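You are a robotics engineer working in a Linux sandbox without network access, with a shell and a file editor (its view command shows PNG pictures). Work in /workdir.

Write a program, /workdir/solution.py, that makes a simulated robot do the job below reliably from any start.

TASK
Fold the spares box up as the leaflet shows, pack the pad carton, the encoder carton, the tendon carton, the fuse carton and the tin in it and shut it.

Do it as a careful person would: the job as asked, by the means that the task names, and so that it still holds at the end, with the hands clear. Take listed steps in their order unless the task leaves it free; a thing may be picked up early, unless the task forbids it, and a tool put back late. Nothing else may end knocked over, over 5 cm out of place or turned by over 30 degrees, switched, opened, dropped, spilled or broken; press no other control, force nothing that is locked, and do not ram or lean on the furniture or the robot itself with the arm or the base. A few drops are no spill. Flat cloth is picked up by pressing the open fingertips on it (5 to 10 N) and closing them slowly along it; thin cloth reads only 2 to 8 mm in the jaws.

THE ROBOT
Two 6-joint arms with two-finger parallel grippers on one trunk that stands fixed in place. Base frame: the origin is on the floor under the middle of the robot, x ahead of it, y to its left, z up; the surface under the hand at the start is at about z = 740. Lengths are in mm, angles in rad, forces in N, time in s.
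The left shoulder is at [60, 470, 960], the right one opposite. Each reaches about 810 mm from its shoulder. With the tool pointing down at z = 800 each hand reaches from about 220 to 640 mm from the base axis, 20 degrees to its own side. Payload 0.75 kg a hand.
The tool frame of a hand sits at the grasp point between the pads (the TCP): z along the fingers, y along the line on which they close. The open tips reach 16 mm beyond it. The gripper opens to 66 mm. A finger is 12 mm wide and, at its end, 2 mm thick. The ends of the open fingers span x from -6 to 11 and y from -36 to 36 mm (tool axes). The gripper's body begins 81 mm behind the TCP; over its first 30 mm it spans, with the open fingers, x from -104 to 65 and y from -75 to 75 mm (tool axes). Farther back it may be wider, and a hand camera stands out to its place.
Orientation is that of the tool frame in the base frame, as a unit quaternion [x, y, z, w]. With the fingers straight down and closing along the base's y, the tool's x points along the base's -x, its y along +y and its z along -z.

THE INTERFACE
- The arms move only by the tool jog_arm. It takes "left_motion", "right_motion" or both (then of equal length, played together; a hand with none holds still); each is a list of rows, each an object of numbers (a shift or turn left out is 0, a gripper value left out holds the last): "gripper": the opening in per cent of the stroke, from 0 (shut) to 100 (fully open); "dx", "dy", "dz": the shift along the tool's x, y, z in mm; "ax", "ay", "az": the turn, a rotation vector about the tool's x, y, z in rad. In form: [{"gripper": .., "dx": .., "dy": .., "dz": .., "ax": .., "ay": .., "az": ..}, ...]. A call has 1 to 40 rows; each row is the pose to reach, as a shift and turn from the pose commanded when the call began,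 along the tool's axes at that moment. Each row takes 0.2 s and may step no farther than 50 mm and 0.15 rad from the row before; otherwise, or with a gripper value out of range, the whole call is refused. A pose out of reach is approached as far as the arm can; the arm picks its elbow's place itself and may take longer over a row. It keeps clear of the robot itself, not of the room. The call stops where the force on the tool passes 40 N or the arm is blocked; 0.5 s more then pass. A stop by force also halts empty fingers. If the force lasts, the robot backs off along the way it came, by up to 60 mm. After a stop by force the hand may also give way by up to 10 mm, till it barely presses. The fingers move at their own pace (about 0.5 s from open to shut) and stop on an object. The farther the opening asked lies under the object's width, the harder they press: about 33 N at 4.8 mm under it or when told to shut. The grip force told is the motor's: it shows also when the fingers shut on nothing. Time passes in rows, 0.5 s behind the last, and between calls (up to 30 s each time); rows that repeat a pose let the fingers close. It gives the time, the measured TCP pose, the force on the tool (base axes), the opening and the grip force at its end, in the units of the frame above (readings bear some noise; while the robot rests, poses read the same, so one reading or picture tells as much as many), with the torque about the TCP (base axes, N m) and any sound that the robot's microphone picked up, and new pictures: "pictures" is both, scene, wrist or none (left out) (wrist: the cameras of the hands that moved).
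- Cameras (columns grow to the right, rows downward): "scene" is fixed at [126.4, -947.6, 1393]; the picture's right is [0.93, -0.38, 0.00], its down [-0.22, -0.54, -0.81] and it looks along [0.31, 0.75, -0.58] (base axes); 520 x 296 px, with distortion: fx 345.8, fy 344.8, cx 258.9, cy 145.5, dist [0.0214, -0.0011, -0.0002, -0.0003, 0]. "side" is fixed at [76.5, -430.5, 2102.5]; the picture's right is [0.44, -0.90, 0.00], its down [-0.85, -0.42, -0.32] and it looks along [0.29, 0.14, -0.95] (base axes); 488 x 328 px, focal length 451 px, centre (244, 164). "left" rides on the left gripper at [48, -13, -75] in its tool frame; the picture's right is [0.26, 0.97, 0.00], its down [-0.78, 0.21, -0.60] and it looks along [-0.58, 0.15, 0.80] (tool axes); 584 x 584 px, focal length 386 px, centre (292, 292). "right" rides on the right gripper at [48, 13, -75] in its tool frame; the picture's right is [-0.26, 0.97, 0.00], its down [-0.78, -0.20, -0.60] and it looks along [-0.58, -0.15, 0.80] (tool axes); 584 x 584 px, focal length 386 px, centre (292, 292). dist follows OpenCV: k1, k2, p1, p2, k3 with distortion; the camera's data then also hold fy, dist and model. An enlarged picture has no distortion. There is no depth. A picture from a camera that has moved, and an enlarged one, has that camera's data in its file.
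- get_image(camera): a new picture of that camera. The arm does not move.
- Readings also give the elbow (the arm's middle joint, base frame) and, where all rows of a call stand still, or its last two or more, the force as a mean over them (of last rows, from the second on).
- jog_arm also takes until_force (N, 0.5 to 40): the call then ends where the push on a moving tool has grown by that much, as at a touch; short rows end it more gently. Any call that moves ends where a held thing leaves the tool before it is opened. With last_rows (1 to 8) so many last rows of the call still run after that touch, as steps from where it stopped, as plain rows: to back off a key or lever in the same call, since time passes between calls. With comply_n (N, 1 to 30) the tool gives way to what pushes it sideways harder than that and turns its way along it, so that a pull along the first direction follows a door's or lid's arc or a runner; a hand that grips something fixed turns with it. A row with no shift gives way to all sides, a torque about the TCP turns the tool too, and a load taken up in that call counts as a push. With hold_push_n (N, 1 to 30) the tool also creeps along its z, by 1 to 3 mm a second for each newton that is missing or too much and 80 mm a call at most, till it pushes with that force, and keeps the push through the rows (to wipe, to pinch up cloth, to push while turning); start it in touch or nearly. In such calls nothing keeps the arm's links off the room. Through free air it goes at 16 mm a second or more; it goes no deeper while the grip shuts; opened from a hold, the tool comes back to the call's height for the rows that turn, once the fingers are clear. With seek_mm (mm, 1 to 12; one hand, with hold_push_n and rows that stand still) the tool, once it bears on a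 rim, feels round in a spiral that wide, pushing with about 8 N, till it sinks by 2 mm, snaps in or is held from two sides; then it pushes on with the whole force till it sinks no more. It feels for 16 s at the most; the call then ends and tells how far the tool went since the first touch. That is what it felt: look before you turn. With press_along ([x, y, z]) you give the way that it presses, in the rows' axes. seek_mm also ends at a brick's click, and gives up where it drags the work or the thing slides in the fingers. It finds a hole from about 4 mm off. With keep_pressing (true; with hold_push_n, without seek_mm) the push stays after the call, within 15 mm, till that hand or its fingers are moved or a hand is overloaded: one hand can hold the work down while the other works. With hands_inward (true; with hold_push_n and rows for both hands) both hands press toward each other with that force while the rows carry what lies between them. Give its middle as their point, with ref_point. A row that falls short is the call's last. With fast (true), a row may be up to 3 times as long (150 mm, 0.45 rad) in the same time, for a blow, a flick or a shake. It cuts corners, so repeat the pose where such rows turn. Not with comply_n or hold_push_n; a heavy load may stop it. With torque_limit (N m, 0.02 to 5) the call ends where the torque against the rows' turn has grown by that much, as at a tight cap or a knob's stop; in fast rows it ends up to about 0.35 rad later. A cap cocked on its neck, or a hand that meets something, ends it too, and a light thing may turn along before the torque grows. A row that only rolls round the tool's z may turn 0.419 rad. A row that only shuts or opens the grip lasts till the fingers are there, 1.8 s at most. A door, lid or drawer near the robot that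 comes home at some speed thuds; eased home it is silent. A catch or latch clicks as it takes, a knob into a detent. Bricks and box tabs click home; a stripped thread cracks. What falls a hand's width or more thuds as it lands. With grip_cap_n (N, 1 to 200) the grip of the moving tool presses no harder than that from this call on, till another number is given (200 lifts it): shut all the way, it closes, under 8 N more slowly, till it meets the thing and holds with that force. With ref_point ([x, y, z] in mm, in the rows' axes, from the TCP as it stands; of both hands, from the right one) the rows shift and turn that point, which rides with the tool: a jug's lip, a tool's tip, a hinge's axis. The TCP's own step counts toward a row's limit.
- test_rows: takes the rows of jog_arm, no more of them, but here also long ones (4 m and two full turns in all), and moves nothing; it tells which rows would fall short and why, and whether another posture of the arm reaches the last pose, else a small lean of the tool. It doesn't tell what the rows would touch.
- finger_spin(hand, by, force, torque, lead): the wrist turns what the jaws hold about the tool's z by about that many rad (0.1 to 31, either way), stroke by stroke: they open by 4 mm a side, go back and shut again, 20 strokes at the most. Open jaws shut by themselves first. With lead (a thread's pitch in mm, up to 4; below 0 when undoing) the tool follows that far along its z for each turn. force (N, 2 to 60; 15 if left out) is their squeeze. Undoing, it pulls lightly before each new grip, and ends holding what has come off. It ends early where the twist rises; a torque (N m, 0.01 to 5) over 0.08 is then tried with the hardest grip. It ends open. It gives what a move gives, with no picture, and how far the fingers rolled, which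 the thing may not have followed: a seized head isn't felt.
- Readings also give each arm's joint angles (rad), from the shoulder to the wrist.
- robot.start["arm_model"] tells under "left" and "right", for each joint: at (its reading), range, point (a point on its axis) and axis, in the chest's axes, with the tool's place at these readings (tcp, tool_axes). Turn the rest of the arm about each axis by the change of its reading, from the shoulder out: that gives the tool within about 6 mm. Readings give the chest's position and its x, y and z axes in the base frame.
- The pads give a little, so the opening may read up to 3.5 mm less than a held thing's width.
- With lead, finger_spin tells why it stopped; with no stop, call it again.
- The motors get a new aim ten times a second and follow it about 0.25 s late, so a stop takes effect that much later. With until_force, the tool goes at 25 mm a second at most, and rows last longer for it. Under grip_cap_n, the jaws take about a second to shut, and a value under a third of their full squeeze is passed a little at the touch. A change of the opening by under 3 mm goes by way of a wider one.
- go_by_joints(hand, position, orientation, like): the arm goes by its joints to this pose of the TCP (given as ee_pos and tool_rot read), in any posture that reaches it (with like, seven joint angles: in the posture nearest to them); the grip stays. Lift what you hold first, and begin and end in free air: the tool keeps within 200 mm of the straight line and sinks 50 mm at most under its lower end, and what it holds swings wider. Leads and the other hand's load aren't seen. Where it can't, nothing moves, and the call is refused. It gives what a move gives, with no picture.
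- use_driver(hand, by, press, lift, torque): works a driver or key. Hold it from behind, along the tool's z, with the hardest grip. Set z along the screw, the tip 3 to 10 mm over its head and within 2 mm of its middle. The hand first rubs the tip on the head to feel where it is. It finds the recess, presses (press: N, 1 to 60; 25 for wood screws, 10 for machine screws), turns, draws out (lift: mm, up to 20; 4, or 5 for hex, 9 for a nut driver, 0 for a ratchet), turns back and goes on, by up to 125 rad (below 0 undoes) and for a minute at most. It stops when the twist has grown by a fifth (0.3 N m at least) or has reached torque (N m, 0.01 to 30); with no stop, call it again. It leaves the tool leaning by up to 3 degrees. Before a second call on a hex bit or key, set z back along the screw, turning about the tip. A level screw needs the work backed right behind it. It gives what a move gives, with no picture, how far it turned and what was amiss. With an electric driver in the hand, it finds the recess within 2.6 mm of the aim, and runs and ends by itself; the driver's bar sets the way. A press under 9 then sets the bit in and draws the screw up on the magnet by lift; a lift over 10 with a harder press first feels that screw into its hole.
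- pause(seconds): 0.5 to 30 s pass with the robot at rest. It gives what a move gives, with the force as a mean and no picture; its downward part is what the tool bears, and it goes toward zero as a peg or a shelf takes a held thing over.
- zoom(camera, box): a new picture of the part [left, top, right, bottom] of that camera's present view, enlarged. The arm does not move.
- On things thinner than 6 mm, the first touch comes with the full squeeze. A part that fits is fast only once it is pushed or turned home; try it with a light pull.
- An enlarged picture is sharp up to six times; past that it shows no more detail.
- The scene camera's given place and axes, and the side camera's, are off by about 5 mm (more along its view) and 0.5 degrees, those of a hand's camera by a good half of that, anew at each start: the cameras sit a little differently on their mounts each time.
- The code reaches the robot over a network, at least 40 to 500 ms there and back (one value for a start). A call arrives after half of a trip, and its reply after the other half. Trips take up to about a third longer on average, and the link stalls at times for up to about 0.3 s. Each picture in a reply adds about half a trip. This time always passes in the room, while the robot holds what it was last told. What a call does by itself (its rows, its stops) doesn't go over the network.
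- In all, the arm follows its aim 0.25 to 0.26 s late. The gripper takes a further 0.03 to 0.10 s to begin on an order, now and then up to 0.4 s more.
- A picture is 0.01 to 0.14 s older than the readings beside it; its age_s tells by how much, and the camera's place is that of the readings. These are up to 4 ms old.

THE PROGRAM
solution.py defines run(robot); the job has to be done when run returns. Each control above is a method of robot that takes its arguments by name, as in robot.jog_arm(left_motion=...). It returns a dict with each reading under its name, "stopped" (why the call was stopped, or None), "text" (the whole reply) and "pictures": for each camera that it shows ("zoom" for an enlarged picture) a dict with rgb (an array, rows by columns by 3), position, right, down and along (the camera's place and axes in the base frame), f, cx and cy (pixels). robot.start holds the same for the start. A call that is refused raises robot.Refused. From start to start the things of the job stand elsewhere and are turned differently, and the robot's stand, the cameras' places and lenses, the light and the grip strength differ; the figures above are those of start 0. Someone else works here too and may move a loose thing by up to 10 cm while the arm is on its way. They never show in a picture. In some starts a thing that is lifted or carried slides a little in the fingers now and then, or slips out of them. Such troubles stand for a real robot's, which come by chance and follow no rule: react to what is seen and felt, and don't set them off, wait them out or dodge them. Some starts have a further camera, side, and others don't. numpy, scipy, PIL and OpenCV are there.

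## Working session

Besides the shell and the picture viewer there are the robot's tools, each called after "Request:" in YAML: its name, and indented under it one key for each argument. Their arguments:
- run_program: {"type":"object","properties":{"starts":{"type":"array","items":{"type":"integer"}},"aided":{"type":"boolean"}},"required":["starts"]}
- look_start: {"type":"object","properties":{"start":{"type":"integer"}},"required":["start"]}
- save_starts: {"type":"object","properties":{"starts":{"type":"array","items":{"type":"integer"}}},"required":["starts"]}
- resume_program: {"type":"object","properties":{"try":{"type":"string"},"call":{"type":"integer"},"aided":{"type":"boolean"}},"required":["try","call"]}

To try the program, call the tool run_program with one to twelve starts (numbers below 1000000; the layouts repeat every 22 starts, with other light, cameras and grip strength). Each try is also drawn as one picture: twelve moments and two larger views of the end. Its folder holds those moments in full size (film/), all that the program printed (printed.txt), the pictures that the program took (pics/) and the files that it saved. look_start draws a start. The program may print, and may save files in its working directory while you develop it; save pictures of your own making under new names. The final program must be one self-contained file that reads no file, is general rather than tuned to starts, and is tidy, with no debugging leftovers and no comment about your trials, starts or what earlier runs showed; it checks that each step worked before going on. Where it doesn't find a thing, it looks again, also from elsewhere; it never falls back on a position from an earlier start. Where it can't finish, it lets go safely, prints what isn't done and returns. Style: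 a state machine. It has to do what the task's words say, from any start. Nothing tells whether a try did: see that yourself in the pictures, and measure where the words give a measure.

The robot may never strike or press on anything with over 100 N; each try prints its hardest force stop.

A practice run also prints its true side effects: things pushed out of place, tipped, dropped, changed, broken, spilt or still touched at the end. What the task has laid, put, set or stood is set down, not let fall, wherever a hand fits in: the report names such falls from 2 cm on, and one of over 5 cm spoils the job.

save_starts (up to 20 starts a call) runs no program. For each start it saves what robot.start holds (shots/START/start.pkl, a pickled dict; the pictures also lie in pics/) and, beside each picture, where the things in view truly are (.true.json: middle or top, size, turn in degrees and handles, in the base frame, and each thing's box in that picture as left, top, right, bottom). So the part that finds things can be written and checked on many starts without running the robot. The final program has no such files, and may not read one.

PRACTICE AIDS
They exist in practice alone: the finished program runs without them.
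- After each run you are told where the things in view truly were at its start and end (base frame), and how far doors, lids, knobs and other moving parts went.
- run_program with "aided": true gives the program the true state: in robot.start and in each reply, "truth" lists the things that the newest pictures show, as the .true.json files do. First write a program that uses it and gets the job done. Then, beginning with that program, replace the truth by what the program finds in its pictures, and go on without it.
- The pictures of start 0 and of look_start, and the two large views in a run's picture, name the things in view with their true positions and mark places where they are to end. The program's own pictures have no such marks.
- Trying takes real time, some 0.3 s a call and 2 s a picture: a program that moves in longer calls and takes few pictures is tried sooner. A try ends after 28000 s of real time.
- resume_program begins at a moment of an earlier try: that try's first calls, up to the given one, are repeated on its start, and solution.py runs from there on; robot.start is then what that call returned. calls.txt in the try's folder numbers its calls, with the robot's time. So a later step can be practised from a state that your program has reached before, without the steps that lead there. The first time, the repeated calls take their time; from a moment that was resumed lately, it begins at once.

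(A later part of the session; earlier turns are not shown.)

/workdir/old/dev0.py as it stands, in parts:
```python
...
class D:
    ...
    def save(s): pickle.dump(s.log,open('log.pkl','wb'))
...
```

```bash
cd /workdir && cat tools/rp.py; awk '$2>700 && $2<1200' runs/098_start165/calls.txt | grep -v jog_arm | tr '\n' ';' ; echo; ls runs/098_start165/pics/*.png | sed 's/.*\///' | tr '\n' ' '; cat runs/098_start165/pics/840_left.json | head -c 800
```

```text
# replay helpers: R=Replay('069',14); R.look(364) -> (job, views, entry);  python3 tools/rp.py RUN START CALL... draws out/a.png
import sys,glob,json,pickle,types,os
os.environ['OMP_NUM_THREADS']=os.environ['OPENBLAS_NUM_THREADS']='1'
from PIL import Image
for _f in sorted(glob.glob('/workdir/src/[a-y]_*.py')): exec(compile(open(_f).read(),_f,'exec'))
np.set_printoptions(suppress=True,linewidth=220,precision=1)
def short(c): return c if isinstance(c,str) else c[0][0]+''.join('+' if k>0 else '-' for k in c[1:])
class Replay:
    def __init__(s,run,start):
        s.dir=glob.glob(f'/workdir/runs/{run}*_start{start}')[0]; s.log=pickle.load(open(s.dir+'/log.pkl','rb'))
        calls=[int(l.split()[0]) for l in open(s.dir+'/calls.txt') if 'get_image' in l]
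        pics=sorted(glob.glob(s.dir+'/pics/*.png'),key=lambda p:int(os.path.basename(p).split('_')[0]))
        s.first=[p for p in pics if os.path.basename(p).startswith('000_')]; pics=[p for p in pics if p not in s.first]
        s.pics=dict(zip(calls[::-1],pics[::-1])); s.snaps={int(os.path.basename(p).split('_')[1]):p for p in glob.glob(s.dir+'/snap_*.pkl')}
    def picture(s,n,cam='scene'):
        p=s.pics[n] if n else [q for q in s.first if cam in q][0]; d=json.load(open(p[:-3]+'json')); d['rgb']=np.array(Image.open(p).convert('RGB')); return d
    def job(s,n):
        st=pickle.load(open(s.snaps[max([k for k in s.snaps if k<=n and k>0] or [min(k for k in s.snaps if k>0)])],'rb'))
        r=types.SimpleNamespace(start=dict(st['start'],pictures={k:dict(p,rgb=np.zeros((584,584,3),np.uint8)) for k,p in st['start']['pictures'].items()}),Refused=RuntimeError)
        g=Job(r); g.__dict__.update(st['own'])
        for k in ('left','right','tracker','table'): getattr(g,k).__dict__.update(st[k])
        for i,d in zip(g.items,st['items']): i.__dict__.update(d)
        return g
    def look(s,n):
        e=[e for e in s.log if e['n']==n][0]; g=s.job(n); g.tracker.x,g.tracker.cov=e['before'][0].copy(),e['before'][1].astype(float); vs=[]
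        for cam,k,m in e['views']:
            arm=None if cam=='scene' else getattr(g,cam)
            if arm: arm.motors=m
            vs.append(g.view(arm,s.picture(k,cam)))
        return g,vs,e
def draw(g,v,size=584):
    im=v.picture['rgb'].copy(); g.tracker.aim(v); a=im.copy()
    a[v.card>.5]=a[v.card>.5]*.5+(120,0,0); a[v.bare]=a[v.bare]*.6+(0,70,0)
    for p in g.tracker.solids():
        if ((p-v.eye)@v.frame[:3,2]>15).all(): cv2.polylines(a,[np.rint((v.project(p)-.5)*8).astype(np.int32)],True,(0,255,255),1,cv2.LINE_AA,3)
    return cv2.resize(a,(size,int(size*a.shape[0]/a.shape[1])),interpolation=cv2.INTER_AREA)
def errs(g,e):
    A=g.tracker.angles; S=dict(zip(CREASES,np.degrees(g.tracker.spread[3:17])))
    return f"err {(g.tracker.place-e['box'])*(1,1,57.3) if e['box'] is not None else ''} "+' '.join(f"{short(c)}={A[c]:.0f}~{S[c]:.1f}({t:.0f})" for c,t in e['truth'].items() if abs(A[c]-t)>1.5)
def sheet(ims,cols=3):
    h=max(i.shape[0] for i in ims); ims=[np.pad(i,((0,h-i.shape[0]),(0,0),(0,0))) for i in ims]; cols=min(cols,len(ims)); ims+=[ims[0]*0]*(-len(ims)%cols)
    Image.fromarray(np.vstack([np.hstack(ims[i:i+cols]) for i in range(0,len(ims),cols)])).save('/workdir/out/a.png')
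if __name__=='__main__':
    R=Replay(sys.argv[1],sys.argv[2]); ims=[]
    for n in map(int,sys.argv[3:]):
        g,vs,e=R.look(n); ok=g.fit(vs,e['search']); print(n,ok,[g.tracker.mismatch(v) for v in vs],errs(g,e)); ims+=[draw(g,v,480) for v in vs]
    sheet(ims)
340 700.7 s go_by_joints;343 704.6 s go_by_joints;344 706.0 s go_by_joints;351 719.0 s go_by_joints;352 720.0 s go_by_joints;370 747.0 s get_image;373 753.7 s get_image;384 768.3 s get_image;386 772.0 s get_image;397 795.8 s get_image;399 800.4 s get_image;411 823.4 s get_image;413 826.5 s get_image;421 840.7 s go_by_joints;422 841.7 s go_by_joints;424 846.7 s pause;429 855.1 s get_image;431 860.7 s get_image;442 874.1 s get_image;444 876.8 s get_image;451 897.1 s get_image;453 901.5 s get_image;463 914.5 s get_image;465 917.3 s get_image;471 932.4 s go_by_joints;472 933.4 s go_by_joints;476 941.8 s get_image;478 945.7 s get_image;481 953.3 s get_image;484 960.6 s get_image;486 962.9 s get_image;488 969.2 s get_image;491 981.6 s get_image;493 989.2 s get_image;494 989.9 s get_image;495 990.8 s get_image;497 994.9 s get_image;506 1014.8 s get_image;508 1019.5 s get_image;510 1025.5 s get_image;513 1039.3 s get_image;516 1052.1 s get_image;517 1053.0 s get_image;518 1053.7 s get_image;520 1059.8 s get_image;526 1077.8 s get_image;527 1078.8 s get_image;529 1083.2 s get_image;531 1090.1 s get_image;539 1101.1 s get_image;541 1104.7 s get_image;551 1127.0 s get_image;553 1130.8 s get_image;562 1151.3 s get_image;564 1153.9 s get_image;570 1171.7 s get_image;572 1174.9 s get_image;583 1197.4 s get_image;
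000_left.png 000_right.png 000_scene.png 000_side.png 006_scene.png 008_right.png 011_right.png 014_right.png 016_right.png 019_right.png 022_right.png 026_left.png 028_left.png 031_left.png 033_left.png 037_left.png 040_left.png 045_left.png 049_left.png 064_left.png 066_left.png 069_scene.png 072_right.png 076_left.png 077_scene.png 079_left.png 083_left.png 098_right.png 101_right.png 116_right.png 128_right.png 131_right.png 142_right.png 145_right.png 155_right.png 157_right.png 169_right.png 171_right.png 180_right.png 182_right.png 189_right.png 192_right.png 205_right.png 207_right.png 220_right.png 223_right.png 235_right.png 237_right.png 245_right.png 252_right.png 261_right.png 263_right.png 266_right.png 276_right.png 285_left.png 294_left.png 296_left.png 306_left.png 311_left.png 322_left.png 324_left.png 334_left.png 341_left.png 355_left.png 357_left.png 419_left.png 422_right.png 433_right.png 435_right.png 447_right.png 449_right.png 461_right.png 464_right.png 480_right.png 482_right.png 494_right.png 496_right.png 503_right.png 505_right.png 516_right.png 518_right.png 529_scene.png 531_right.png 534_left.png 537_right.png 539_scene.png 541_right.png 544_left.png 546_right.png 547_right.png 548_right.png 550_right.png 560_right.png 562_scene.png 564_right.png 567_left.png 570_right.png 571_right.png 572_right.png 574_right.png 581_right.png 582_right.png 584_right.png 586_right.png 594_right.png 596_right.png 606_right.png 608_right.png 618_right.png 620_right.png 626_right.png 628_right.png 640_right.png 642_right.png 652_right.png 655_left.png 659_right.png 672_right.png 675_left.png 680_left.png 693_left.png 698_left.png 713_left.png 715_left.png 731_left.png 736_left.png 748_right.png 753_right.png 768_left.png 770_left.png 773_right.png 779_left.png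 781_left.png 801_left.png 804_left.png 805_left.png 810_scene.png 812_right.png 815_left.png 816_scene.png 819_right.png 822_left.png 823_left.png 825_left.png 831_scene.png 834_right.png 837_left.png 838_left.png 839_left.png 840_left.png {"position": [466.0, 89.4, 1133.6], "right": [-0.8631, -0.5022, 0.0537], "down": [-0.4907, 0.8589, 0.1465], "along": [-0.1197, 0.1001, -0.9877], "f": 386.3, "cx": 292.0, "cy": 292.0, "age_s": 0.034}
```

```bash
cd /workdir && cat src/d_vision.py
```

```text
# ---------------------------------------------------------------- pictures

class View:
    """A picture with its camera.

    Colours are logarithms, taken against the table's own: `red` is log(red / green), `yellow` is
    log(green / blue). Card is a little redder than the table; so is the table in the card's shade.
    """

    def __init__(self, picture, arm=None):
        self.picture, self.arm = picture, arm
        self.camera = arm.name if arm else "scene"
        axes = Rotation.from_matrix(np.column_stack([picture[k] for k in ("right", "down", "along")]))
        self.given = self.frame = pose(picture["position"], axes.as_matrix())
        if arm:
            self.motors = arm.motors.copy()
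            self.mount = np.linalg.inv(arm.fk(arm.motors)) @ self.given
        log = np.log(cv2.GaussianBlur(picture["rgb"].astype(np.float32), (0, 0), 0.8) + 4)
        self.tones = np.dstack([log[..., 0] - log[..., 1], log[..., 1] - log[..., 2], log.max(axis=2)])

    def tones_at(self, grid, wanted=True):
        """The colours at the wanted points of a grid, as far as they are in view and well lit."""
        tones = self.plan(self.tones, grid)
        return tones[wanted & (tones[..., 2] > np.log(70))]

    def balance(self, samples):
        """Takes the table's colour from samples that are, for a good part, of the table."""
        samples = samples[samples[:, 1] > np.percentile(samples[:, 1], 70) - 0.15]
        tone = np.median(samples[np.abs(samples[:, 0] - np.percentile(samples[:, 0], 20)) < 0.03], axis=0)
        self.red, self.yellow, self.light = np.moveaxis(self.tones - tone, 2, 0)
        red, yellow, light = self.red, self.yellow, self.light
        self.ground = (red > -0.036) & (red < 0.25) & (np.abs(yellow - 0.135) < 0.225)
        self.card = self.ground * np.clip((red - np.maximum(0.047, 0.01 - 0.1 * light)) / 0.025, 0, 1)
        self.bare = (np.abs(red) < 0.036) & (yellow > -0.09) & (yellow < 0.2) & (light > -0.65)
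        self.white = (red > -0.16) & (red < 0.01) & (yellow > -0.35) & (yellow < -0.12) & (light > -0.5)

    @property
    def eye(self):
        return self.frame[:3, 3]

    def project(self, points):
        p = self.picture
        local = (points - self.eye) @ self.frame[:3, :3]
        xy = local[..., :2] / np.maximum(local[..., 2:], 1.0)
        if "dist" in p:
            square = np.minimum((xy ** 2).sum(axis=-1, keepdims=True), 2.0)
            xy = xy * (1 + p["dist"][0] * square + p["dist"][1] * square ** 2)
        return xy * (p["f"], p.get("fy", p["f"])) + (p["cx"], p["cy"])

    def gradient(self, points, normals):
        """How far each point's image moves along its normal as the point moves in space."""
        at = self.project(points)
        return np.column_stack([((self.project(points + 0.1 * axis) - at) * normals).sum(axis=1) / 0.1
                                for axis in np.eye(3)])

    @staticmethod
    def sample(image, pixels, outside=np.nan):
        return map_coordinates(image, [pixels[..., 1] - 0.5, pixels[..., 0] - 0.5], order=1, cval=outside)

    def plan(self, image, grid):
        """The image's values at a grid of points; zero outside the picture."""
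        pixels = np.clip(self.project(grid) - 0.5, -9, 9999).astype(np.float32)
        pixels[(grid - self.eye) @ self.frame[:3, 2] < 20] = -9
        return cv2.remap(image.astype(np.float32), pixels, None, cv2.INTER_LINEAR)

    def shadow(self, solids, origin, size, step):
        """A mask of the grid cells on the table that convex solids hide from this camera."""
        mask = np.zeros(size, np.uint8)
        for points in solids:
            stretch = (self.eye[2] - origin[2]) / np.maximum(self.eye[2] - points[:, 2:], 25)
            cells = (self.eye + (points - self.eye) * stretch - origin)[:, 1::-1] / step
            cv2.fillConvexPoly(mask, cv2.convexHull(np.rint(cells * 8).astype(np.int32)), 1, shift=3)
        return mask

    def paint(self, polygons):
        """A mask of the pixels that the polygons cover."""
        mask = np.zeros(self.tones.shape[:2], np.uint8)
        for polygon in polygons:
            depth = (polygon - self.eye) @ self.frame[:3, 2] - 15
            kept = []
            for a, b, da, db in zip(polygon, np.roll(polygon, -1, axis=0), depth, np.roll(depth, -1)):
                kept += [a] * int(da > 0) + [a + (b - a) * da / (da - db + 1e-9)] * int(da * db < 0)
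            if len(kept) > 2:
                cv2.fillPoly(mask, [np.rint((self.project(np.array(kept)) - 0.5) * 8).astype(np.int32)], 1, shift=3)
        return mask

    def steps(self, pixels, normals, reach):
        """Along each normal, the offset (px) at which card gives way to what lies behind; nan if none."""
        offsets = np.arange(-reach - 4, reach + 4.01, 0.5)
        beside = normals[:, None, None, ::-1] * (-1, 1) * vec(-2, 0, 2)[:, None]
        grid = pixels[:, None, None] + normals[:, None, None] * offsets[:, None, None] + beside
        red = self.sample(self.red, grid).mean(axis=2)
        light = self.sample(self.light, grid, -9.0).min(axis=2)
        inner, outer = red[:, :-16], red[:, 16:]
        drop = red[:, 5:-11] - red[:, 11:-5]
        offsets = offsets[8:-8]
        fits = ((inner - outer > 0.035) & (inner > 0.04) & (inner < 0.22) & (outer > -0.18) & (outer < 0.08)
                & (light[:, :-16] > -1.5) & (light[:, 16:] > np.where(outer > 0.005, -1.5, -0.85)))
        score = np.where(fits, np.minimum(drop, 0.1 + 0.1 * drop), 0) * np.exp(-0.25 * (offsets / reach) ** 2)
        rows, best = np.arange(len(pixels)), np.clip(np.nan_to_num(score).argmax(axis=1), 1, len(offsets) - 2)
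        before, peak, after = (drop[rows, best + k] for k in (-1, 0, 1))
        fine = np.clip(0.25 * (before - after) / np.minimum(before - 2 * peak + after, -1e-6), -0.5, 0.5)
        return np.where(score[rows, best] > 0.02, offsets[best] + fine, np.nan)


def level_grid(centre, half, step, height=TABLE):
    """Points on a level plane, rows along x and columns along y."""
    x, y = (c + step * np.arange(-n, n + 1) for c, n in zip(centre, np.rint(np.multiply(half, (1, 1)) / step)))
    return np.dstack([*np.meshgrid(x, y, indexing="ij"), np.full((len(x), len(y)), height)])


def kernel(size):
    return cv2.getStructuringElement(cv2.MORPH_ELLIPSE, (size, size))


class Matcher:
    """Slides a shape over the table and sums, in each view, the evidence that it covers."""

    def __init__(self, evidence, centre, radius, reach, step, height=TABLE):
        """`evidence` pairs views with images that are 1 on the thing and -1 on what it would hide."""
        self.step, self.count = step, int(np.ceil(reach / step))
        cells = int(np.ceil(radius / step))
        grid = level_grid(centre, (cells + self.count) * step, step, height)
        self.origin, self.size = grid[self.count, self.count], (2 * cells + 1,) * 2
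        self.places = level_grid(centre, self.count * step, step)[..., :2]
        self.maps = [(view, view.plan(image, grid)) for view, image in evidence]

    def scores(self, solids, rim=0):
        """For each place, the area (mm²) that speaks for the solids.

        With a rim of some cells, it is how well they stand out from that rim instead: 1 at best.
        """
        total = np.zeros(self.places.shape[:2])
        for view, evidence in self.maps:
            mask = view.shadow(solids, self.origin, self.size, self.step)
            wider = cv2.dilate(mask, kernel(2 * rim + 1))
            column, row, columns, rows = cv2.boundingRect(wider)
            if rows:
                ring = wider - mask
                weights = (mask / mask.sum() - ring / ring.sum()) / 2 if rim else mask * float(self.step) ** 2
                window = evidence[row:row + rows + 2 * self.count, column:column + columns + 2 * self.count]
                template = weights[row:row + rows, column:column + columns].astype(np.float32)
                total += cv2.matchTemplate(window, template, cv2.TM_CCORR)
        return total

    def best(self, scores):
        return scores.max(), self.places[np.unravel_index(scores.argmax(), scores.shape)]


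# ---------------------------------------------------------------- tracking the box

SHAKE = vec(0.3, 0.3, 0.3, 0.001, 0.001, 0.001)        # by how much a single picture's camera may be off


class Tracker:
    """A Kalman filter on the box's place and creases, the joints' zeros and the cameras' mounts."""

    PLACE = slice(0, 3)
    ANGLES = slice(3, 17)
    BOX = slice(0, 17)
    ZERO = {"left": slice(17, 23), "right": slice(23, 29)}
    MOUNT = {"left": slice(29, 35), "right": slice(35, 41), "scene": slice(41, 47)}
    RIG = slice(17, 47)
    SHAKE = slice(47, 53)

    def __init__(self):
        self.x = np.zeros(53)
        self.locked = set()             # creases that can no longer move
        self.cov = np.diag(np.r_[[20, 20, 0.1], [1e-3] * 14, [0.015, 0.005, 0.008, 0.05, 0.05, 0.07] * 2,
                                 [4, 4, 4, 0.005, 0.005, 0.005] * 2, [6, 6, 6, 0.008, 0.008, 0.008], SHAKE] ** 2)

    @property
    def place(self):
        return self.x[self.PLACE].copy()

    @property
    def box(self):
        return on_table(self.place)

    @property
    def angles(self):
        return dict(zip(CREASES, np.degrees(self.x[self.ANGLES])))

    @property
    def spread(self):
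        return np.sqrt(np.diag(self.cov))

    def reset(self, index, values, spread):
        """Forgets what is known of some entries, and puts a guess in its place."""
        self.x[index] = values
        self.cov[index, :] = self.cov[:, index] = 0
        index = np.atleast_1d(np.arange(len(self.x))[index])
        self.cov[index, index] = np.square(spread)

    def expect(self, crease, degrees, spread):
        self.reset(3 + CREASES.index(crease), np.radians(degrees), np.radians(spread))

    def loosen(self, distance, degrees=1.0):
        """Allows for the box having slid about that far, and its raised panels having given that much."""
        self.reset(self.PLACE, self.place, np.maximum(self.spread[self.PLACE], (distance, distance, distance / 220)))
        for (crease, angle), spread in zip(self.angles.items(), np.degrees(self.spread[self.ANGLES])):
            if crease not in self.locked:
                self.expect(crease, angle, max(spread, degrees if angle > 5 and crease != "rim" else degrees / 8))

    def lock(self, angles):
        self.locked |= set(angles)
        for crease, angle in angles.items():
            self.expect(crease, angle, 0.05)

    @contextlib.contextmanager
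    def supposing(self, place, angles):
        """Has the box, for a while, at this place with its creases at these angles."""
        now = self.x.copy()
        self.x[self.BOX] = np.r_[place, np.radians([angles[crease] for crease in CREASES])]
        try:
            yield
        finally:
            self.x = now

    def fix_rig(self):
        """Takes the joints' zeros and the cameras' mounts as known from now on."""
        self.reset(self.RIG, self.x[self.RIG], self.spread[self.RIG] / 100)

    def aim(self, view):
        """Sets the view's camera where the filter has it."""
        mount = self.x[self.MOUNT[view.camera]] + self.x[self.SHAKE]
        nominal = view.arm.fk(view.motors + self.x[self.ZERO[view.camera]]) @ view.mount if view.arm else view.given
        view.frame = nominal @ pose(mount[:3], rot(mount[3:]))

    def solids(self):
        return [carry(frame, PANELS[name][3]) for name, frame in folded(self.angles, self.box).items()]

    def search(self, views):
        """Moves the box and its doubtful creases, within their spread, to where they cover card best."""
        guess, spread = self.x.copy(), self.spread
        evidence = [(view, view.card - view.bare) for view in views]
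        doubtful = [2] + [i for i in range(3, 17) if spread[i] > np.radians(2.5)]
        reach = 2.5 * spread[:2].max()
        for attempt in range(3):
            step = np.clip(reach / 12, 2.5, 5)
            matcher = Matcher(evidence, self.x[:2], 400, reach, step)
            unlikely = 30 * (((matcher.places - guess[:2]) / spread[:2]) ** 2).sum(axis=2)
            before = self.x.copy()
            for i in doubtful:
                pitch = step / 200 if i == 2 else np.radians(1.5 if CREASES[i - 3] in ("back", "lid") else 3)
                values = np.arange(0, min(2.5 * spread[i], np.pi), pitch)
                values = guess[i] + np.r_[values, -values[1:]]
                if i > 2:
                    values = values[(values > -0.1) & (values < 2.3)]
                elif attempt:
                    values = self.x[2] + pitch * np.arange(-3, 4)
                trials = []
                for self.x[i] in values:
                    score, place = matcher.best(matcher.scores(self.solids()) - unlikely)
                    trials.append((score - 30 * ((self.x[i] - guess[i]) / spread[i]) ** 2, self.x[i], *place))
                _, self.x[i], *place = max(trials)
            self.x[:2] = place
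            if np.abs(self.x - before)[:2].max() < 4 and np.abs(self.x - before)[2:17].max() < 0.05:
                break
            reach = min(reach, 20)

    def jacobian(self, view, points, normals, panels):
        """How each point's image moves along its normal with each entry of the filter."""
        grad = view.gradient(points, normals)
        out = np.zeros((len(points), len(self.x)))

        def about(axis, point):
            return np.cross(points - point, grad) @ axis

        out[:, :2], out[:, 2] = grad[:, :2], about(Z, self.box[:3, 3])
        frames = folded(self.angles, self.box)
        for i, crease in enumerate(CREASES):
            frame = frames[crease]
            out[:, 3 + i] = CARRIES[i][panels] * about(frame[:3, :3] @ HINGES[crease], carry(frame, PANELS[crease][1]))
        axes = view.frame[:3, :3]
        camera = -np.hstack([grad @ axes, np.cross(points - view.eye, grad) @ axes])
        out[:, self.MOUNT[view.camera]] = out[:, self.SHAKE] = camera
        if view.arm:
            _, axes, pivots = view.arm.chain(view.motors + self.x[self.ZERO[view.camera]])
            out[:, self.ZERO[view.camera]] = -np.column_stack([about(a, p) for a, p in zip(axes, pivots)])
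        return out

    def outline(self, view):
        """Points of the box's silhouette: on the flat blank, their panels, their pixels and normals."""
        frames = folded(self.angles, self.box)
        mask = view.paint([carry(frames[name], panel[3] + Z * face * CARD / 2)
                           for name, panel in PANELS.items() for face in (-1, 1)])
        flat, outward, panels = EDGES
        points, pixels = self.placed(flat, panels), view.project(self.placed(flat, panels))

        def image_of(direction):
            return view.project(self.placed(flat + direction, panels)) - pixels

        normals = unit(image_of(np.cross(outward, Z))[:, ::-1] * (-1, 1) + 1e-9)
        normals *= np.sign((image_of(outward) * normals).sum(axis=1))[:, None]
        flat = flat + np.outer(np.sign((image_of(Z) * normals).sum(axis=1)), Z) * CARD / 2
        pixels = view.project(self.placed(flat, panels))
        free = np.all([view.sample(mask, pixels + normals * gap, 1) == 0 for gap in (2.5, 4, 6)], axis=0)
        free &= (points - view.eye) @ view.frame[:3, 2] > 25
        return flat[free], panels[free], pixels[free], normals[free]

    def placed(self, flat, panels):
        frames = np.array(list(folded(self.angles, self.box).values()))[panels]
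        return np.einsum("nij,nj->ni", frames[:, :3, :3], flat) + frames[:, :3, 3]

    def promise(self, view):
        """The information that a picture from this place would add; the fingers hide its lower half."""
        self.aim(view)
        flat, panels, pixels, normals = self.outline(view)
        rows = self.jacobian(view, self.placed(flat, panels), normals, panels)[pixels[:, 1] < view.picture["cy"]]
        return rows.T @ rows / 4

    def fit(self, views, search=True):
        """Fits the filter to the silhouettes in the views; gives the number of edge points that match."""
        self.reset(self.SHAKE, 0, SHAKE)
        prior, information = self.x.copy(), np.linalg.inv(self.cov)
        for view in views:
            self.aim(view)
        if search:
            self.search(views)
        reaches = []
        for view in views:
            flat, panels, _, normals = self.outline(view)
            jacobian = self.jacobian(view, self.placed(flat, panels), normals, panels)
            spread = np.sqrt(((jacobian @ self.cov) * jacobian).sum(axis=1))
            reaches.append(min(2.5 * np.percentile(np.r_[spread, 1], 80), (12 if view.arm else 5) if search else 50))
        for shrink in (1, 0.7, 0.4, 0) if search else (1, 1, 0.7, 0.5, 0.35, 0.2, 0.1, 0.05, 0):
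            matches = []
            for view, reach in zip(views, reaches):
                self.aim(view)
                reach = np.ceil(max(reach * shrink, 3))
                flat, panels, pixels, normals = self.outline(view)
                offsets = view.steps(pixels, normals, reach)
                good = np.isfinite(offsets)
                matches.append((view, reach, flat[good], panels[good], normals[good],
                                (pixels + normals * offsets[:, None])[good]))
            for narrowing in (3, 5, 8):
                total, pull, matched = information.copy(), information @ (self.x - prior), 0
                for view, reach, flat, panels, normals, seen in matches:
                    self.aim(view)
                    points = self.placed(flat, panels)
                    miss = ((view.project(points) - seen) * normals).sum(axis=1)
                    jacobian = self.jacobian(view, points, normals, panels)
                    weight = 0.4 / (max(0.6, reach / narrowing) ** 2 + miss ** 2)
                    total += jacobian.T @ (jacobian * weight[:, None])
                    pull += jacobian.T @ (weight * miss)
                    matched += (np.abs(miss) < 1.5).sum()
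                self.x -= np.linalg.solve(total, pull)
        self.cov = np.linalg.inv(total)
        self.x[self.SHAKE] = 0
        for view in views:
            self.aim(view)
        return matched

    def mismatch(self, view):
        """The area (mm²) in which the view shows table under the model, or card close round it, shade aside."""
        grid, solids = level_grid(self.x[:2], 420, 3), self.solids()
        roofs = [solid * (1, 1, 0) + Z * TABLE for solid in solids if solid[:, 2].max() > TABLE + 20]
        mask, shade = (view.shadow(each, grid[0, 0], grid.shape[:2], 3) for each in (solids, roofs))
        slack = kernel(3 if view.arm else 5)
        near = cv2.dilate(mask, slack) | cv2.dilate(shade, kernel(17))
        around = (cv2.dilate(mask, kernel(31)) > near) & (grid[..., 0] < 590)
        card, bare = view.plan(view.card, grid) > 0.75, view.plan(view.bare, grid) > 0.5
        wrong = around * card | cv2.erode(mask, slack) * bare
        facing = unit(view.eye - grid)[..., 2]
        return int(9 * (facing * cv2.morphologyEx(wrong, cv2.MORPH_OPEN, np.ones((2, 2), np.uint8))).sum())
```

```bash
cd /workdir && cat > tools/sheet.py <<'E'
import sys,glob,os
from PIL import Image,ImageDraw
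d=glob.glob(f'/workdir/runs/{sys.argv[1]}*_start{sys.argv[2]}')[0]
ims=[]
for n in sys.argv[3:]:
    p=glob.glob(f'{d}/pics/{int(n):03d}_*.png')[0]; im=Image.open(p).convert('RGB')
    im=im.resize((360,int(360*im.height/im.width))); ImageDraw.Draw(im).text((4,4),os.path.basename(p),fill=(255,255,0)); ims.append(im)
c=4; S=Image.new('RGB',(360*c,360*((len(ims)+c-1)//c)))
for i,im in enumerate(ims): S.paste(im,(360*(i%c),360*(i//c)))
S.save('/workdir/out/a.png')
E
python3 tools/sheet.py 098 165 496 503 505 516 518 531 534 537 541 544 546 547 548 550 560 564; cp out/a.png out/b.png;  python3 tools/sheet.py 098 165 567 570 571 572 574 581 582 584 586 594 596 606 608 618 620 626
```

```text
(no output)
```

View /workdir/out/b.png

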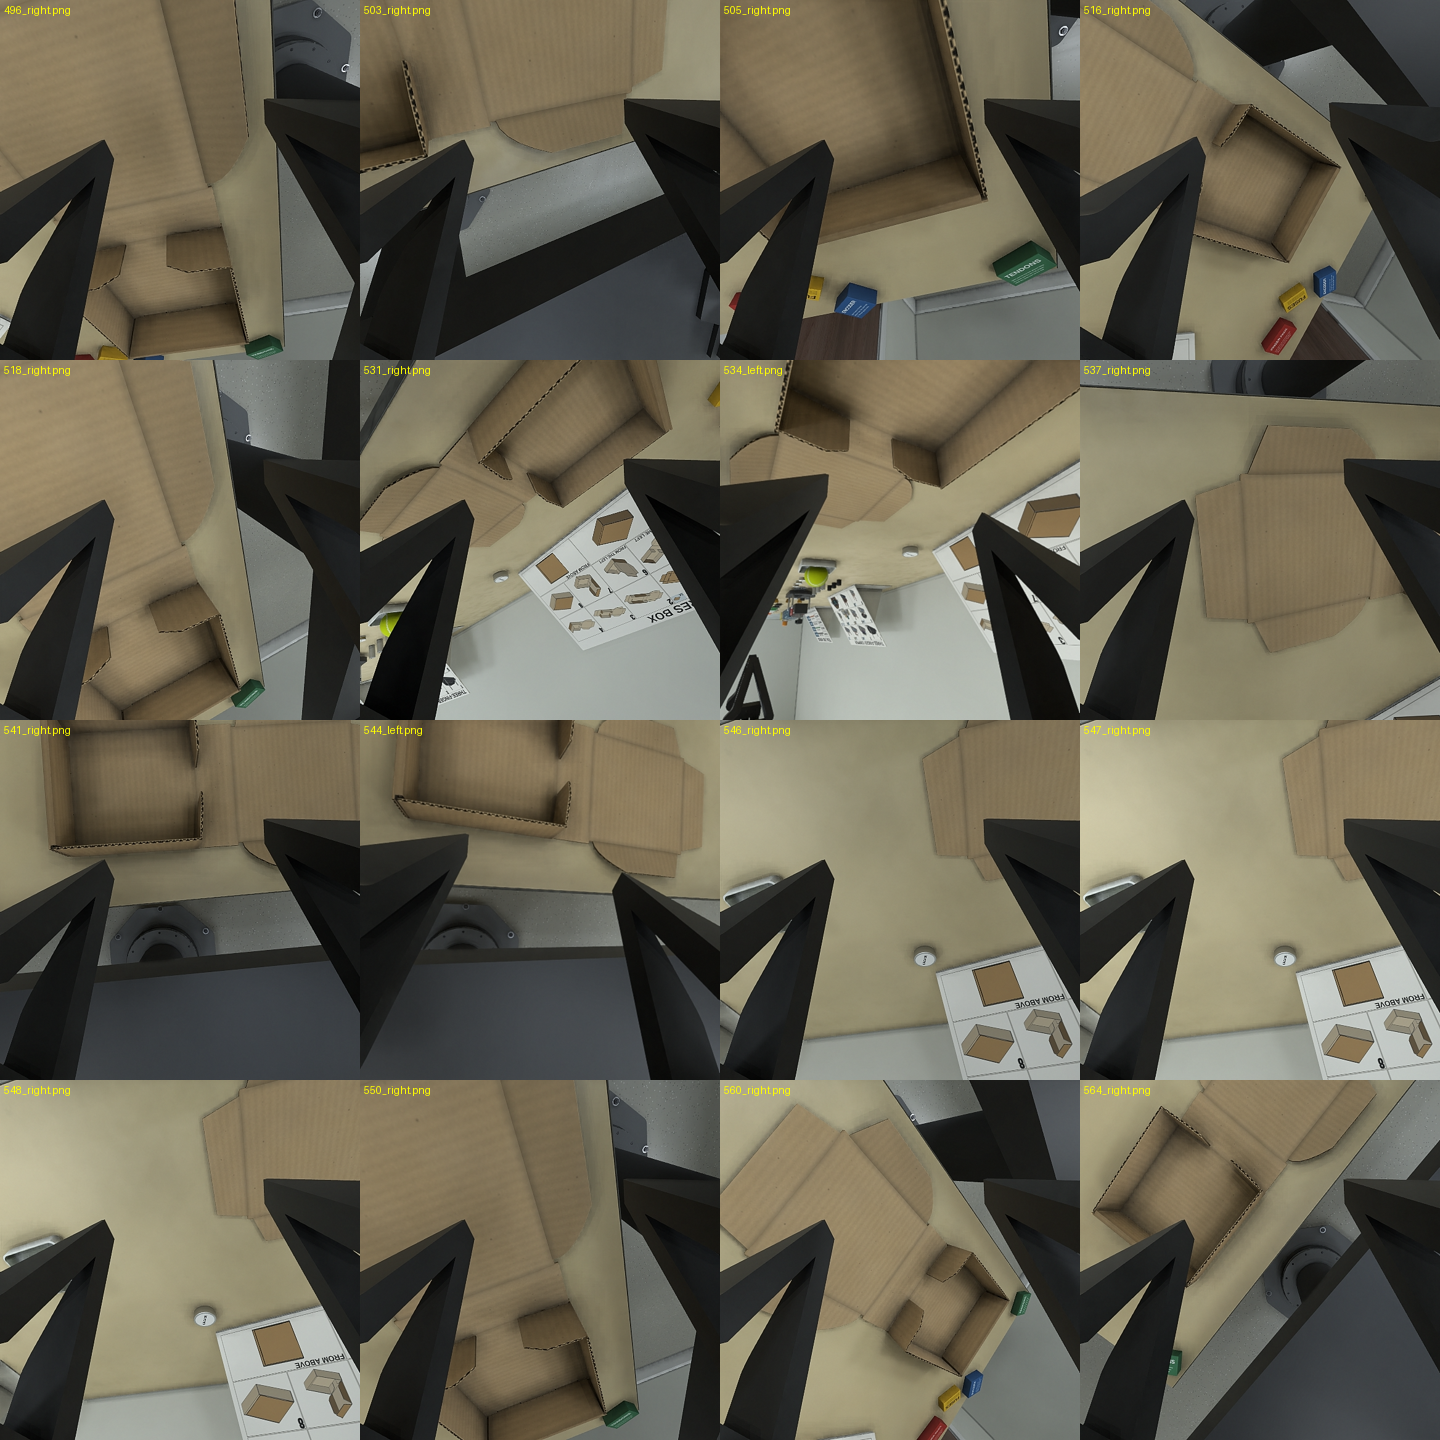

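View /workdir/out/a.png

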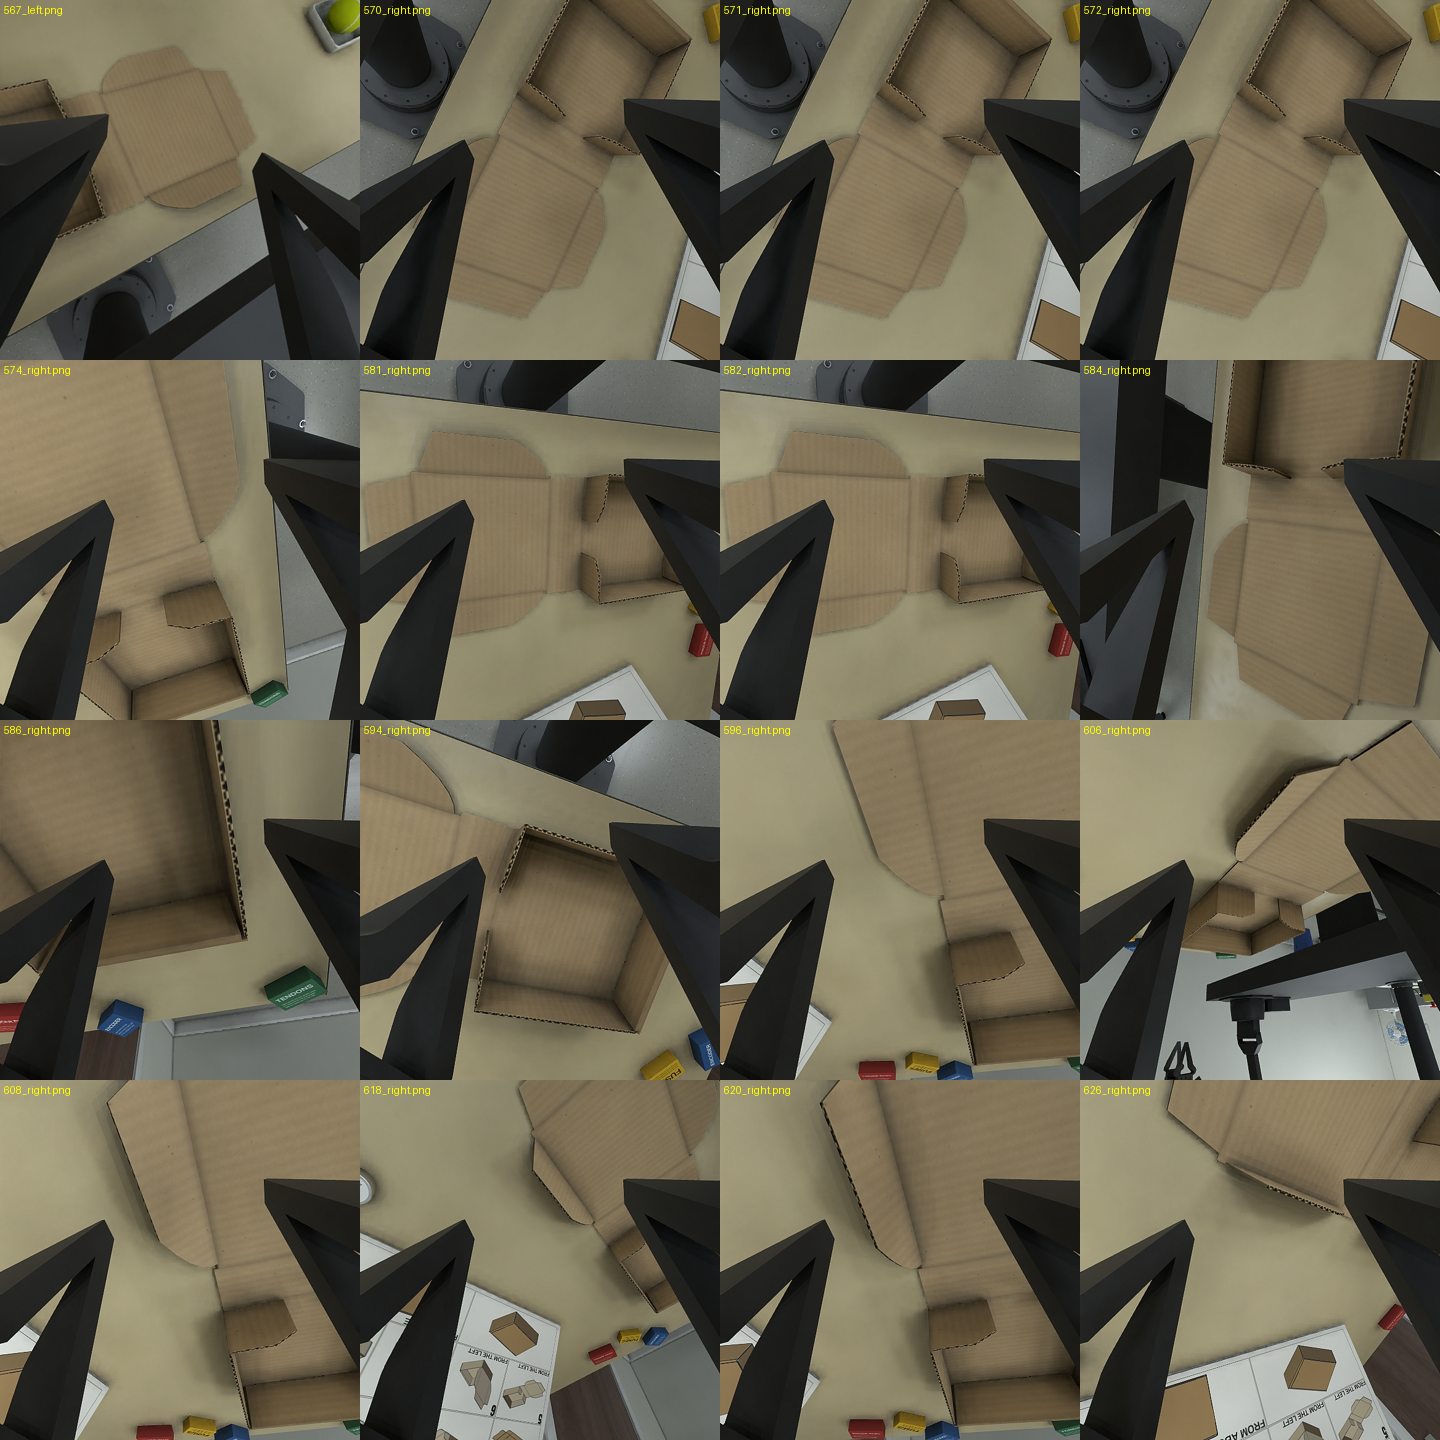

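```bash
cd /workdir; python3 tools/sheet.py 098 165 433 435 447 449 461 464 480 482 494 496 503 518; awk '$1>=413 && $1<=476' runs/098_start165/calls.txt | tr '\n' ';' | sed 's/jog_arm/j/g'; cat src/z_dev.py | sed -n 1,122p | cut -c1-200 | head -90
```

```text
413 826.5 s get_image;414 828.2 s j;415 829.2 s j;416 830.3 s j;417 833.6 s j;418 835.5 s j;419 836.6 s j;420 839.8 s j;421 840.7 s go_by_joints;422 841.7 s go_by_joints;423 843.0 s j;424 846.7 s pause;425 849.0 s j;426 850.5 s j;427 851.9 s j;428 854.9 s j;429 855.1 s get_image;430 860.5 s j;431 860.7 s get_image;432 862.1 s j;433 863.0 s j;434 863.9 s j;435 864.9 s j;436 866.0 s j;437 867.7 s j;438 869.1 s j;439 870.6 s j;440 872.0 s j;441 873.8 s j;442 874.1 s get_image;443 876.5 s j;444 876.8 s get_image;445 879.1 s j;446 880.0 s j;447 887.8 s j;448 891.3 s j;449 892.9 s j;450 896.9 s j;451 897.1 s get_image;452 901.3 s j;453 901.5 s get_image;454 902.9 s j;455 903.9 s j;456 904.8 s j;457 905.9 s j;458 907.7 s j;459 908.6 s j;460 909.9 s j;461 911.2 s j;462 914.3 s j;463 914.5 s get_image;464 917.0 s j;465 917.3 s get_image;466 919.6 s j;467 920.5 s j;468 921.4 s j;469 929.2 s j;470 931.4 s j;471 932.4 s go_by_joints;472 933.4 s go_by_joints;473 934.7 s j;474 937.2 s j;475 941.5 s j;476 941.8 s get_image;# ---------------------------------------------------------------- DEV ONLY
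import pickle, base64, zlib, traceback, time as _time
np.set_printoptions(suppress=True, linewidth=250, precision=1)
STOP_AT = None; VERBOSE = (); SNAP = None
TN={('side',1):'left side',('side',-1):'right side','inner':'inner wall','rim':'wall top','front':'front wall','back':'back wall','lid':'lid','flap':'lid flap',('wing',1):'left lid wing',('wing',-1):'
    ('ear',1,1):'left front ear',('ear',-1,1):'right front ear',('ear',1,-1):'left back ear',('ear',-1,-1):'right back ear'}
def short(c): return c if isinstance(c,str) else c[0][0]+''.join('+' if k>0 else '-' for k in c[1:])
def say(*a):
    with open('say.txt', 'a') as f: print(*a, file=f)

class Spy:
    def __init__(s, robot, n0=0):
        s._r = robot; s.start = robot.start; s.Refused = robot.Refused; s.n = n0; s.log = []; s.truth = {}; s.fresh = {}; s.t = 0; s.job = None; s.last = {}
        s.note(robot.start)
    def note(s, r):
        s.fresh = {t['name'].replace('spares box ', ''): t for t in r.get('truth') or []}
        s.truth.update(s.fresh); s.t = r.get('time_s', s.t); s.last.update({k: v for k, v in r.items() if k not in ('pictures', 'truth')})
    def __getattr__(s, name):
        f = getattr(s._r, name)
        def g(**kw):
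            r = f(**kw); s.n += 1; s.note(r)
            if r.get('stopped'): say('  STOP', s.n, r['stopped'][:90], [r.get(a + '_contact_force') for a in ('left', 'right')])
            for l in r['text'].split('\n'):
                if l.startswith('heard') or 'out of reach' in l: say('  ', s.n, l[:200])
            return r
        return g

class DevJob(Job):
    op = ''
    def truebox(g):
        b = g.robot.truth.get('spares box'); return vec(b['centre'][0], b['centre'][1], wrap(np.radians(b['yaw'] + 180))) if b else None
    def true_angles(g):
        return {c: g.robot.fresh[n]['now'] for c, n in TN.items() if 'now' in g.robot.fresh.get(n, {})}
    def status(g):
        T = g.true_angles(); A = g.tracker.angles; S = dict(zip(CREASES, np.degrees(g.tracker.spread[3:17]))); tb = g.truebox()
        s = ' '.join(f"{short(c)}={A[c]:.0f}" + (f"~{S[c]:.0f}" if S[c] > 2.5 else '') + (f"({T[c]:.0f})" if c in T and abs(T[c] - A[c]) > 1.5 else '') for c in CREASES if abs(A[c]) > 2.5 or abs(T.get
        tilt = g.robot.fresh.get('spares box', {}).get('tilt')
        return f"box {g.tracker.place * (1, 1, 57.3)}" + (f" err {(g.tracker.place - tb) * (1, 1, 57.3)}" if tb is not None else '') + (f' TILT {tilt}' if tilt and tilt > 1 else '') + ' ' + s
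    def fit(g, views, search=True):
        before = g.tracker.x.copy(), g.tracker.cov.astype(np.float32); ok = super().fit(views, search); mis = [g.tracker.mismatch(v) for v in views]
        g.robot.log.append(dict(n=g.robot.n, views=[(v.camera, v.n, getattr(v, 'motors', None)) for v in views], search=search, before=before, after=g.tracker.x.copy(), mis=mis, truth=g.true_angles(),
        say(f"   {g.robot.n} look {''.join(v.camera[0] for v in views)} mis={mis}", g.status()); return ok
    def view(g, arm=None, picture=None):
        v = super().view(arm, picture); v.n = 0 if picture else g.robot.n; return v
    def sight(g, arm, item):
        off = super().sight(arm, item); t = g.robot.truth.get(item.name)
        say(f"   {g.robot.n} sight {item.name} {item.place * (1, 1, 57.3)} q {item.q:.2f} off {off:.0f}", '' if not t else f"err {item.place[:2] - t['centre'][:2]} {(np.degrees(item.place[2]) - t['yaw
    def check_contents(g):
        ok = super().check_contents(); B = np.linalg.inv(g.tracker.box)
        say('   contents', *[f"{i.name[:3]} {i.q:.2f} {carry(B, (*i.place[:2], 0))[:2] if i.packed else ''}" for i in g.items]); return ok
    def spot(g, item, views):
        ok = super().spot(item, views); t = g.robot.truth.get(item.name); say(f"   spot {item.name[:3]} {item.q:.2f}", item.place[:2] if ok else '', t['centre'][:2] if t else ''); return ok
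    def tell(g, arm, tag=''):
        B = np.linalg.inv(g.tracker.box); p = B @ arm.pose; a = B @ arm.aimed; r = g.robot.last; b = g.robot.fresh.get('spares box', {})
        say(f"     {g.robot.n} {arm.name[0]} {tag} {f'[other w={g.other(arm).width} g={r.get(g.other(arm).name + "_grasp_force")}]' if g.other(arm).busy and g.other(arm).width > 1 else ''} at {p[:3, 3
    def play(g, arm, track, free=True, **options):
        try: super().play(arm, track, free, **options)
        finally:
            if g.op in VERBOSE or 'all' in VERBOSE: g.tell(arm, 'free' if free else '')
            if g.op == 'tip_up' and 'pinch' in VERBOSE and not free and arm.aimed[2, 3] < TABLE + 30:
                F = np.linalg.inv(g.tracker.box @ crease_frame(g.st.crease)); p = F @ arm.pose; j = p[:3, 1] * np.sign(p[1, 1]); b = g.robot.fresh.get('spares box', {})
                sh = (F[:3, :3] @ vec(*(g.truebox() - g.tracker.place)[:2], 0))[1]
                say(f"     {g.robot.n} in {(p[:3, 3] - j * arm.width / 2)[1:] - (sh, 0)} out {(p[:3, 3] + j * arm.width / 2)[1:] - (sh, 0)} tilt {slope(j[1:]):.1f} moved {sh:.0f} w={arm.width}/{arm.op
    def follow(g, arm, steps, **options):
        if g.op in VERBOSE and len(steps[-1]) > 2 and len(steps) < 3: say('        F', np.linalg.inv(g.tracker.box)[:3, :3] @ steps[-1][2])
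        g.pushed = -steps[-1][2][2] if len(steps[-1]) > 2 else 0
        super().follow(arm, steps, **options)
    def easiest(g, plans):
        c = super().easiest(plans); s = c[0] if isinstance(c, tuple) else c
        g.st = s
        if isinstance(s, Stance): say(f"     stance {s.arm.name[0]} {short(s.crease)} {s.station} {s.roll:.0f}", c[1] if isinstance(c, tuple) else '')
        elif g.op in VERBOSE: say('     way', c)
        return c
    def snap(g):
        d = {k: v for k, v in g.__dict__.items() if k not in ('st', 'robot', 'cameras', 'left', 'right', 'tracker', 'table', 'items')}
        items = [{k: v for k, v in i.__dict__.items() if k in ('place', 'base', 'packed', 'refuted')} for i in g.items]
        pickle.dump(dict(n=g.robot.n, own=d, items=items, start=g.robot.start0, **{k: getattr(g, k).__dict__ for k in ('left', 'right', 'tracker', 'table')}), open(f'snap_{g.robot.n:03d}_{g.state}.pkl
        pickle.dump(g.robot.log, open('log.pkl', 'wb'))

_find = Item.find
def _f(s, *a, **k):
    p, s.q = _find(s, *a, **k); return p, s.q
Item.find = _f
def _state(name):
    def f(g):
        g.snap()
        if STOP_AT and STOP_AT(g): raise SystemExit
        return getattr(Job, name)(g)
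    return f
def _op(name):
```

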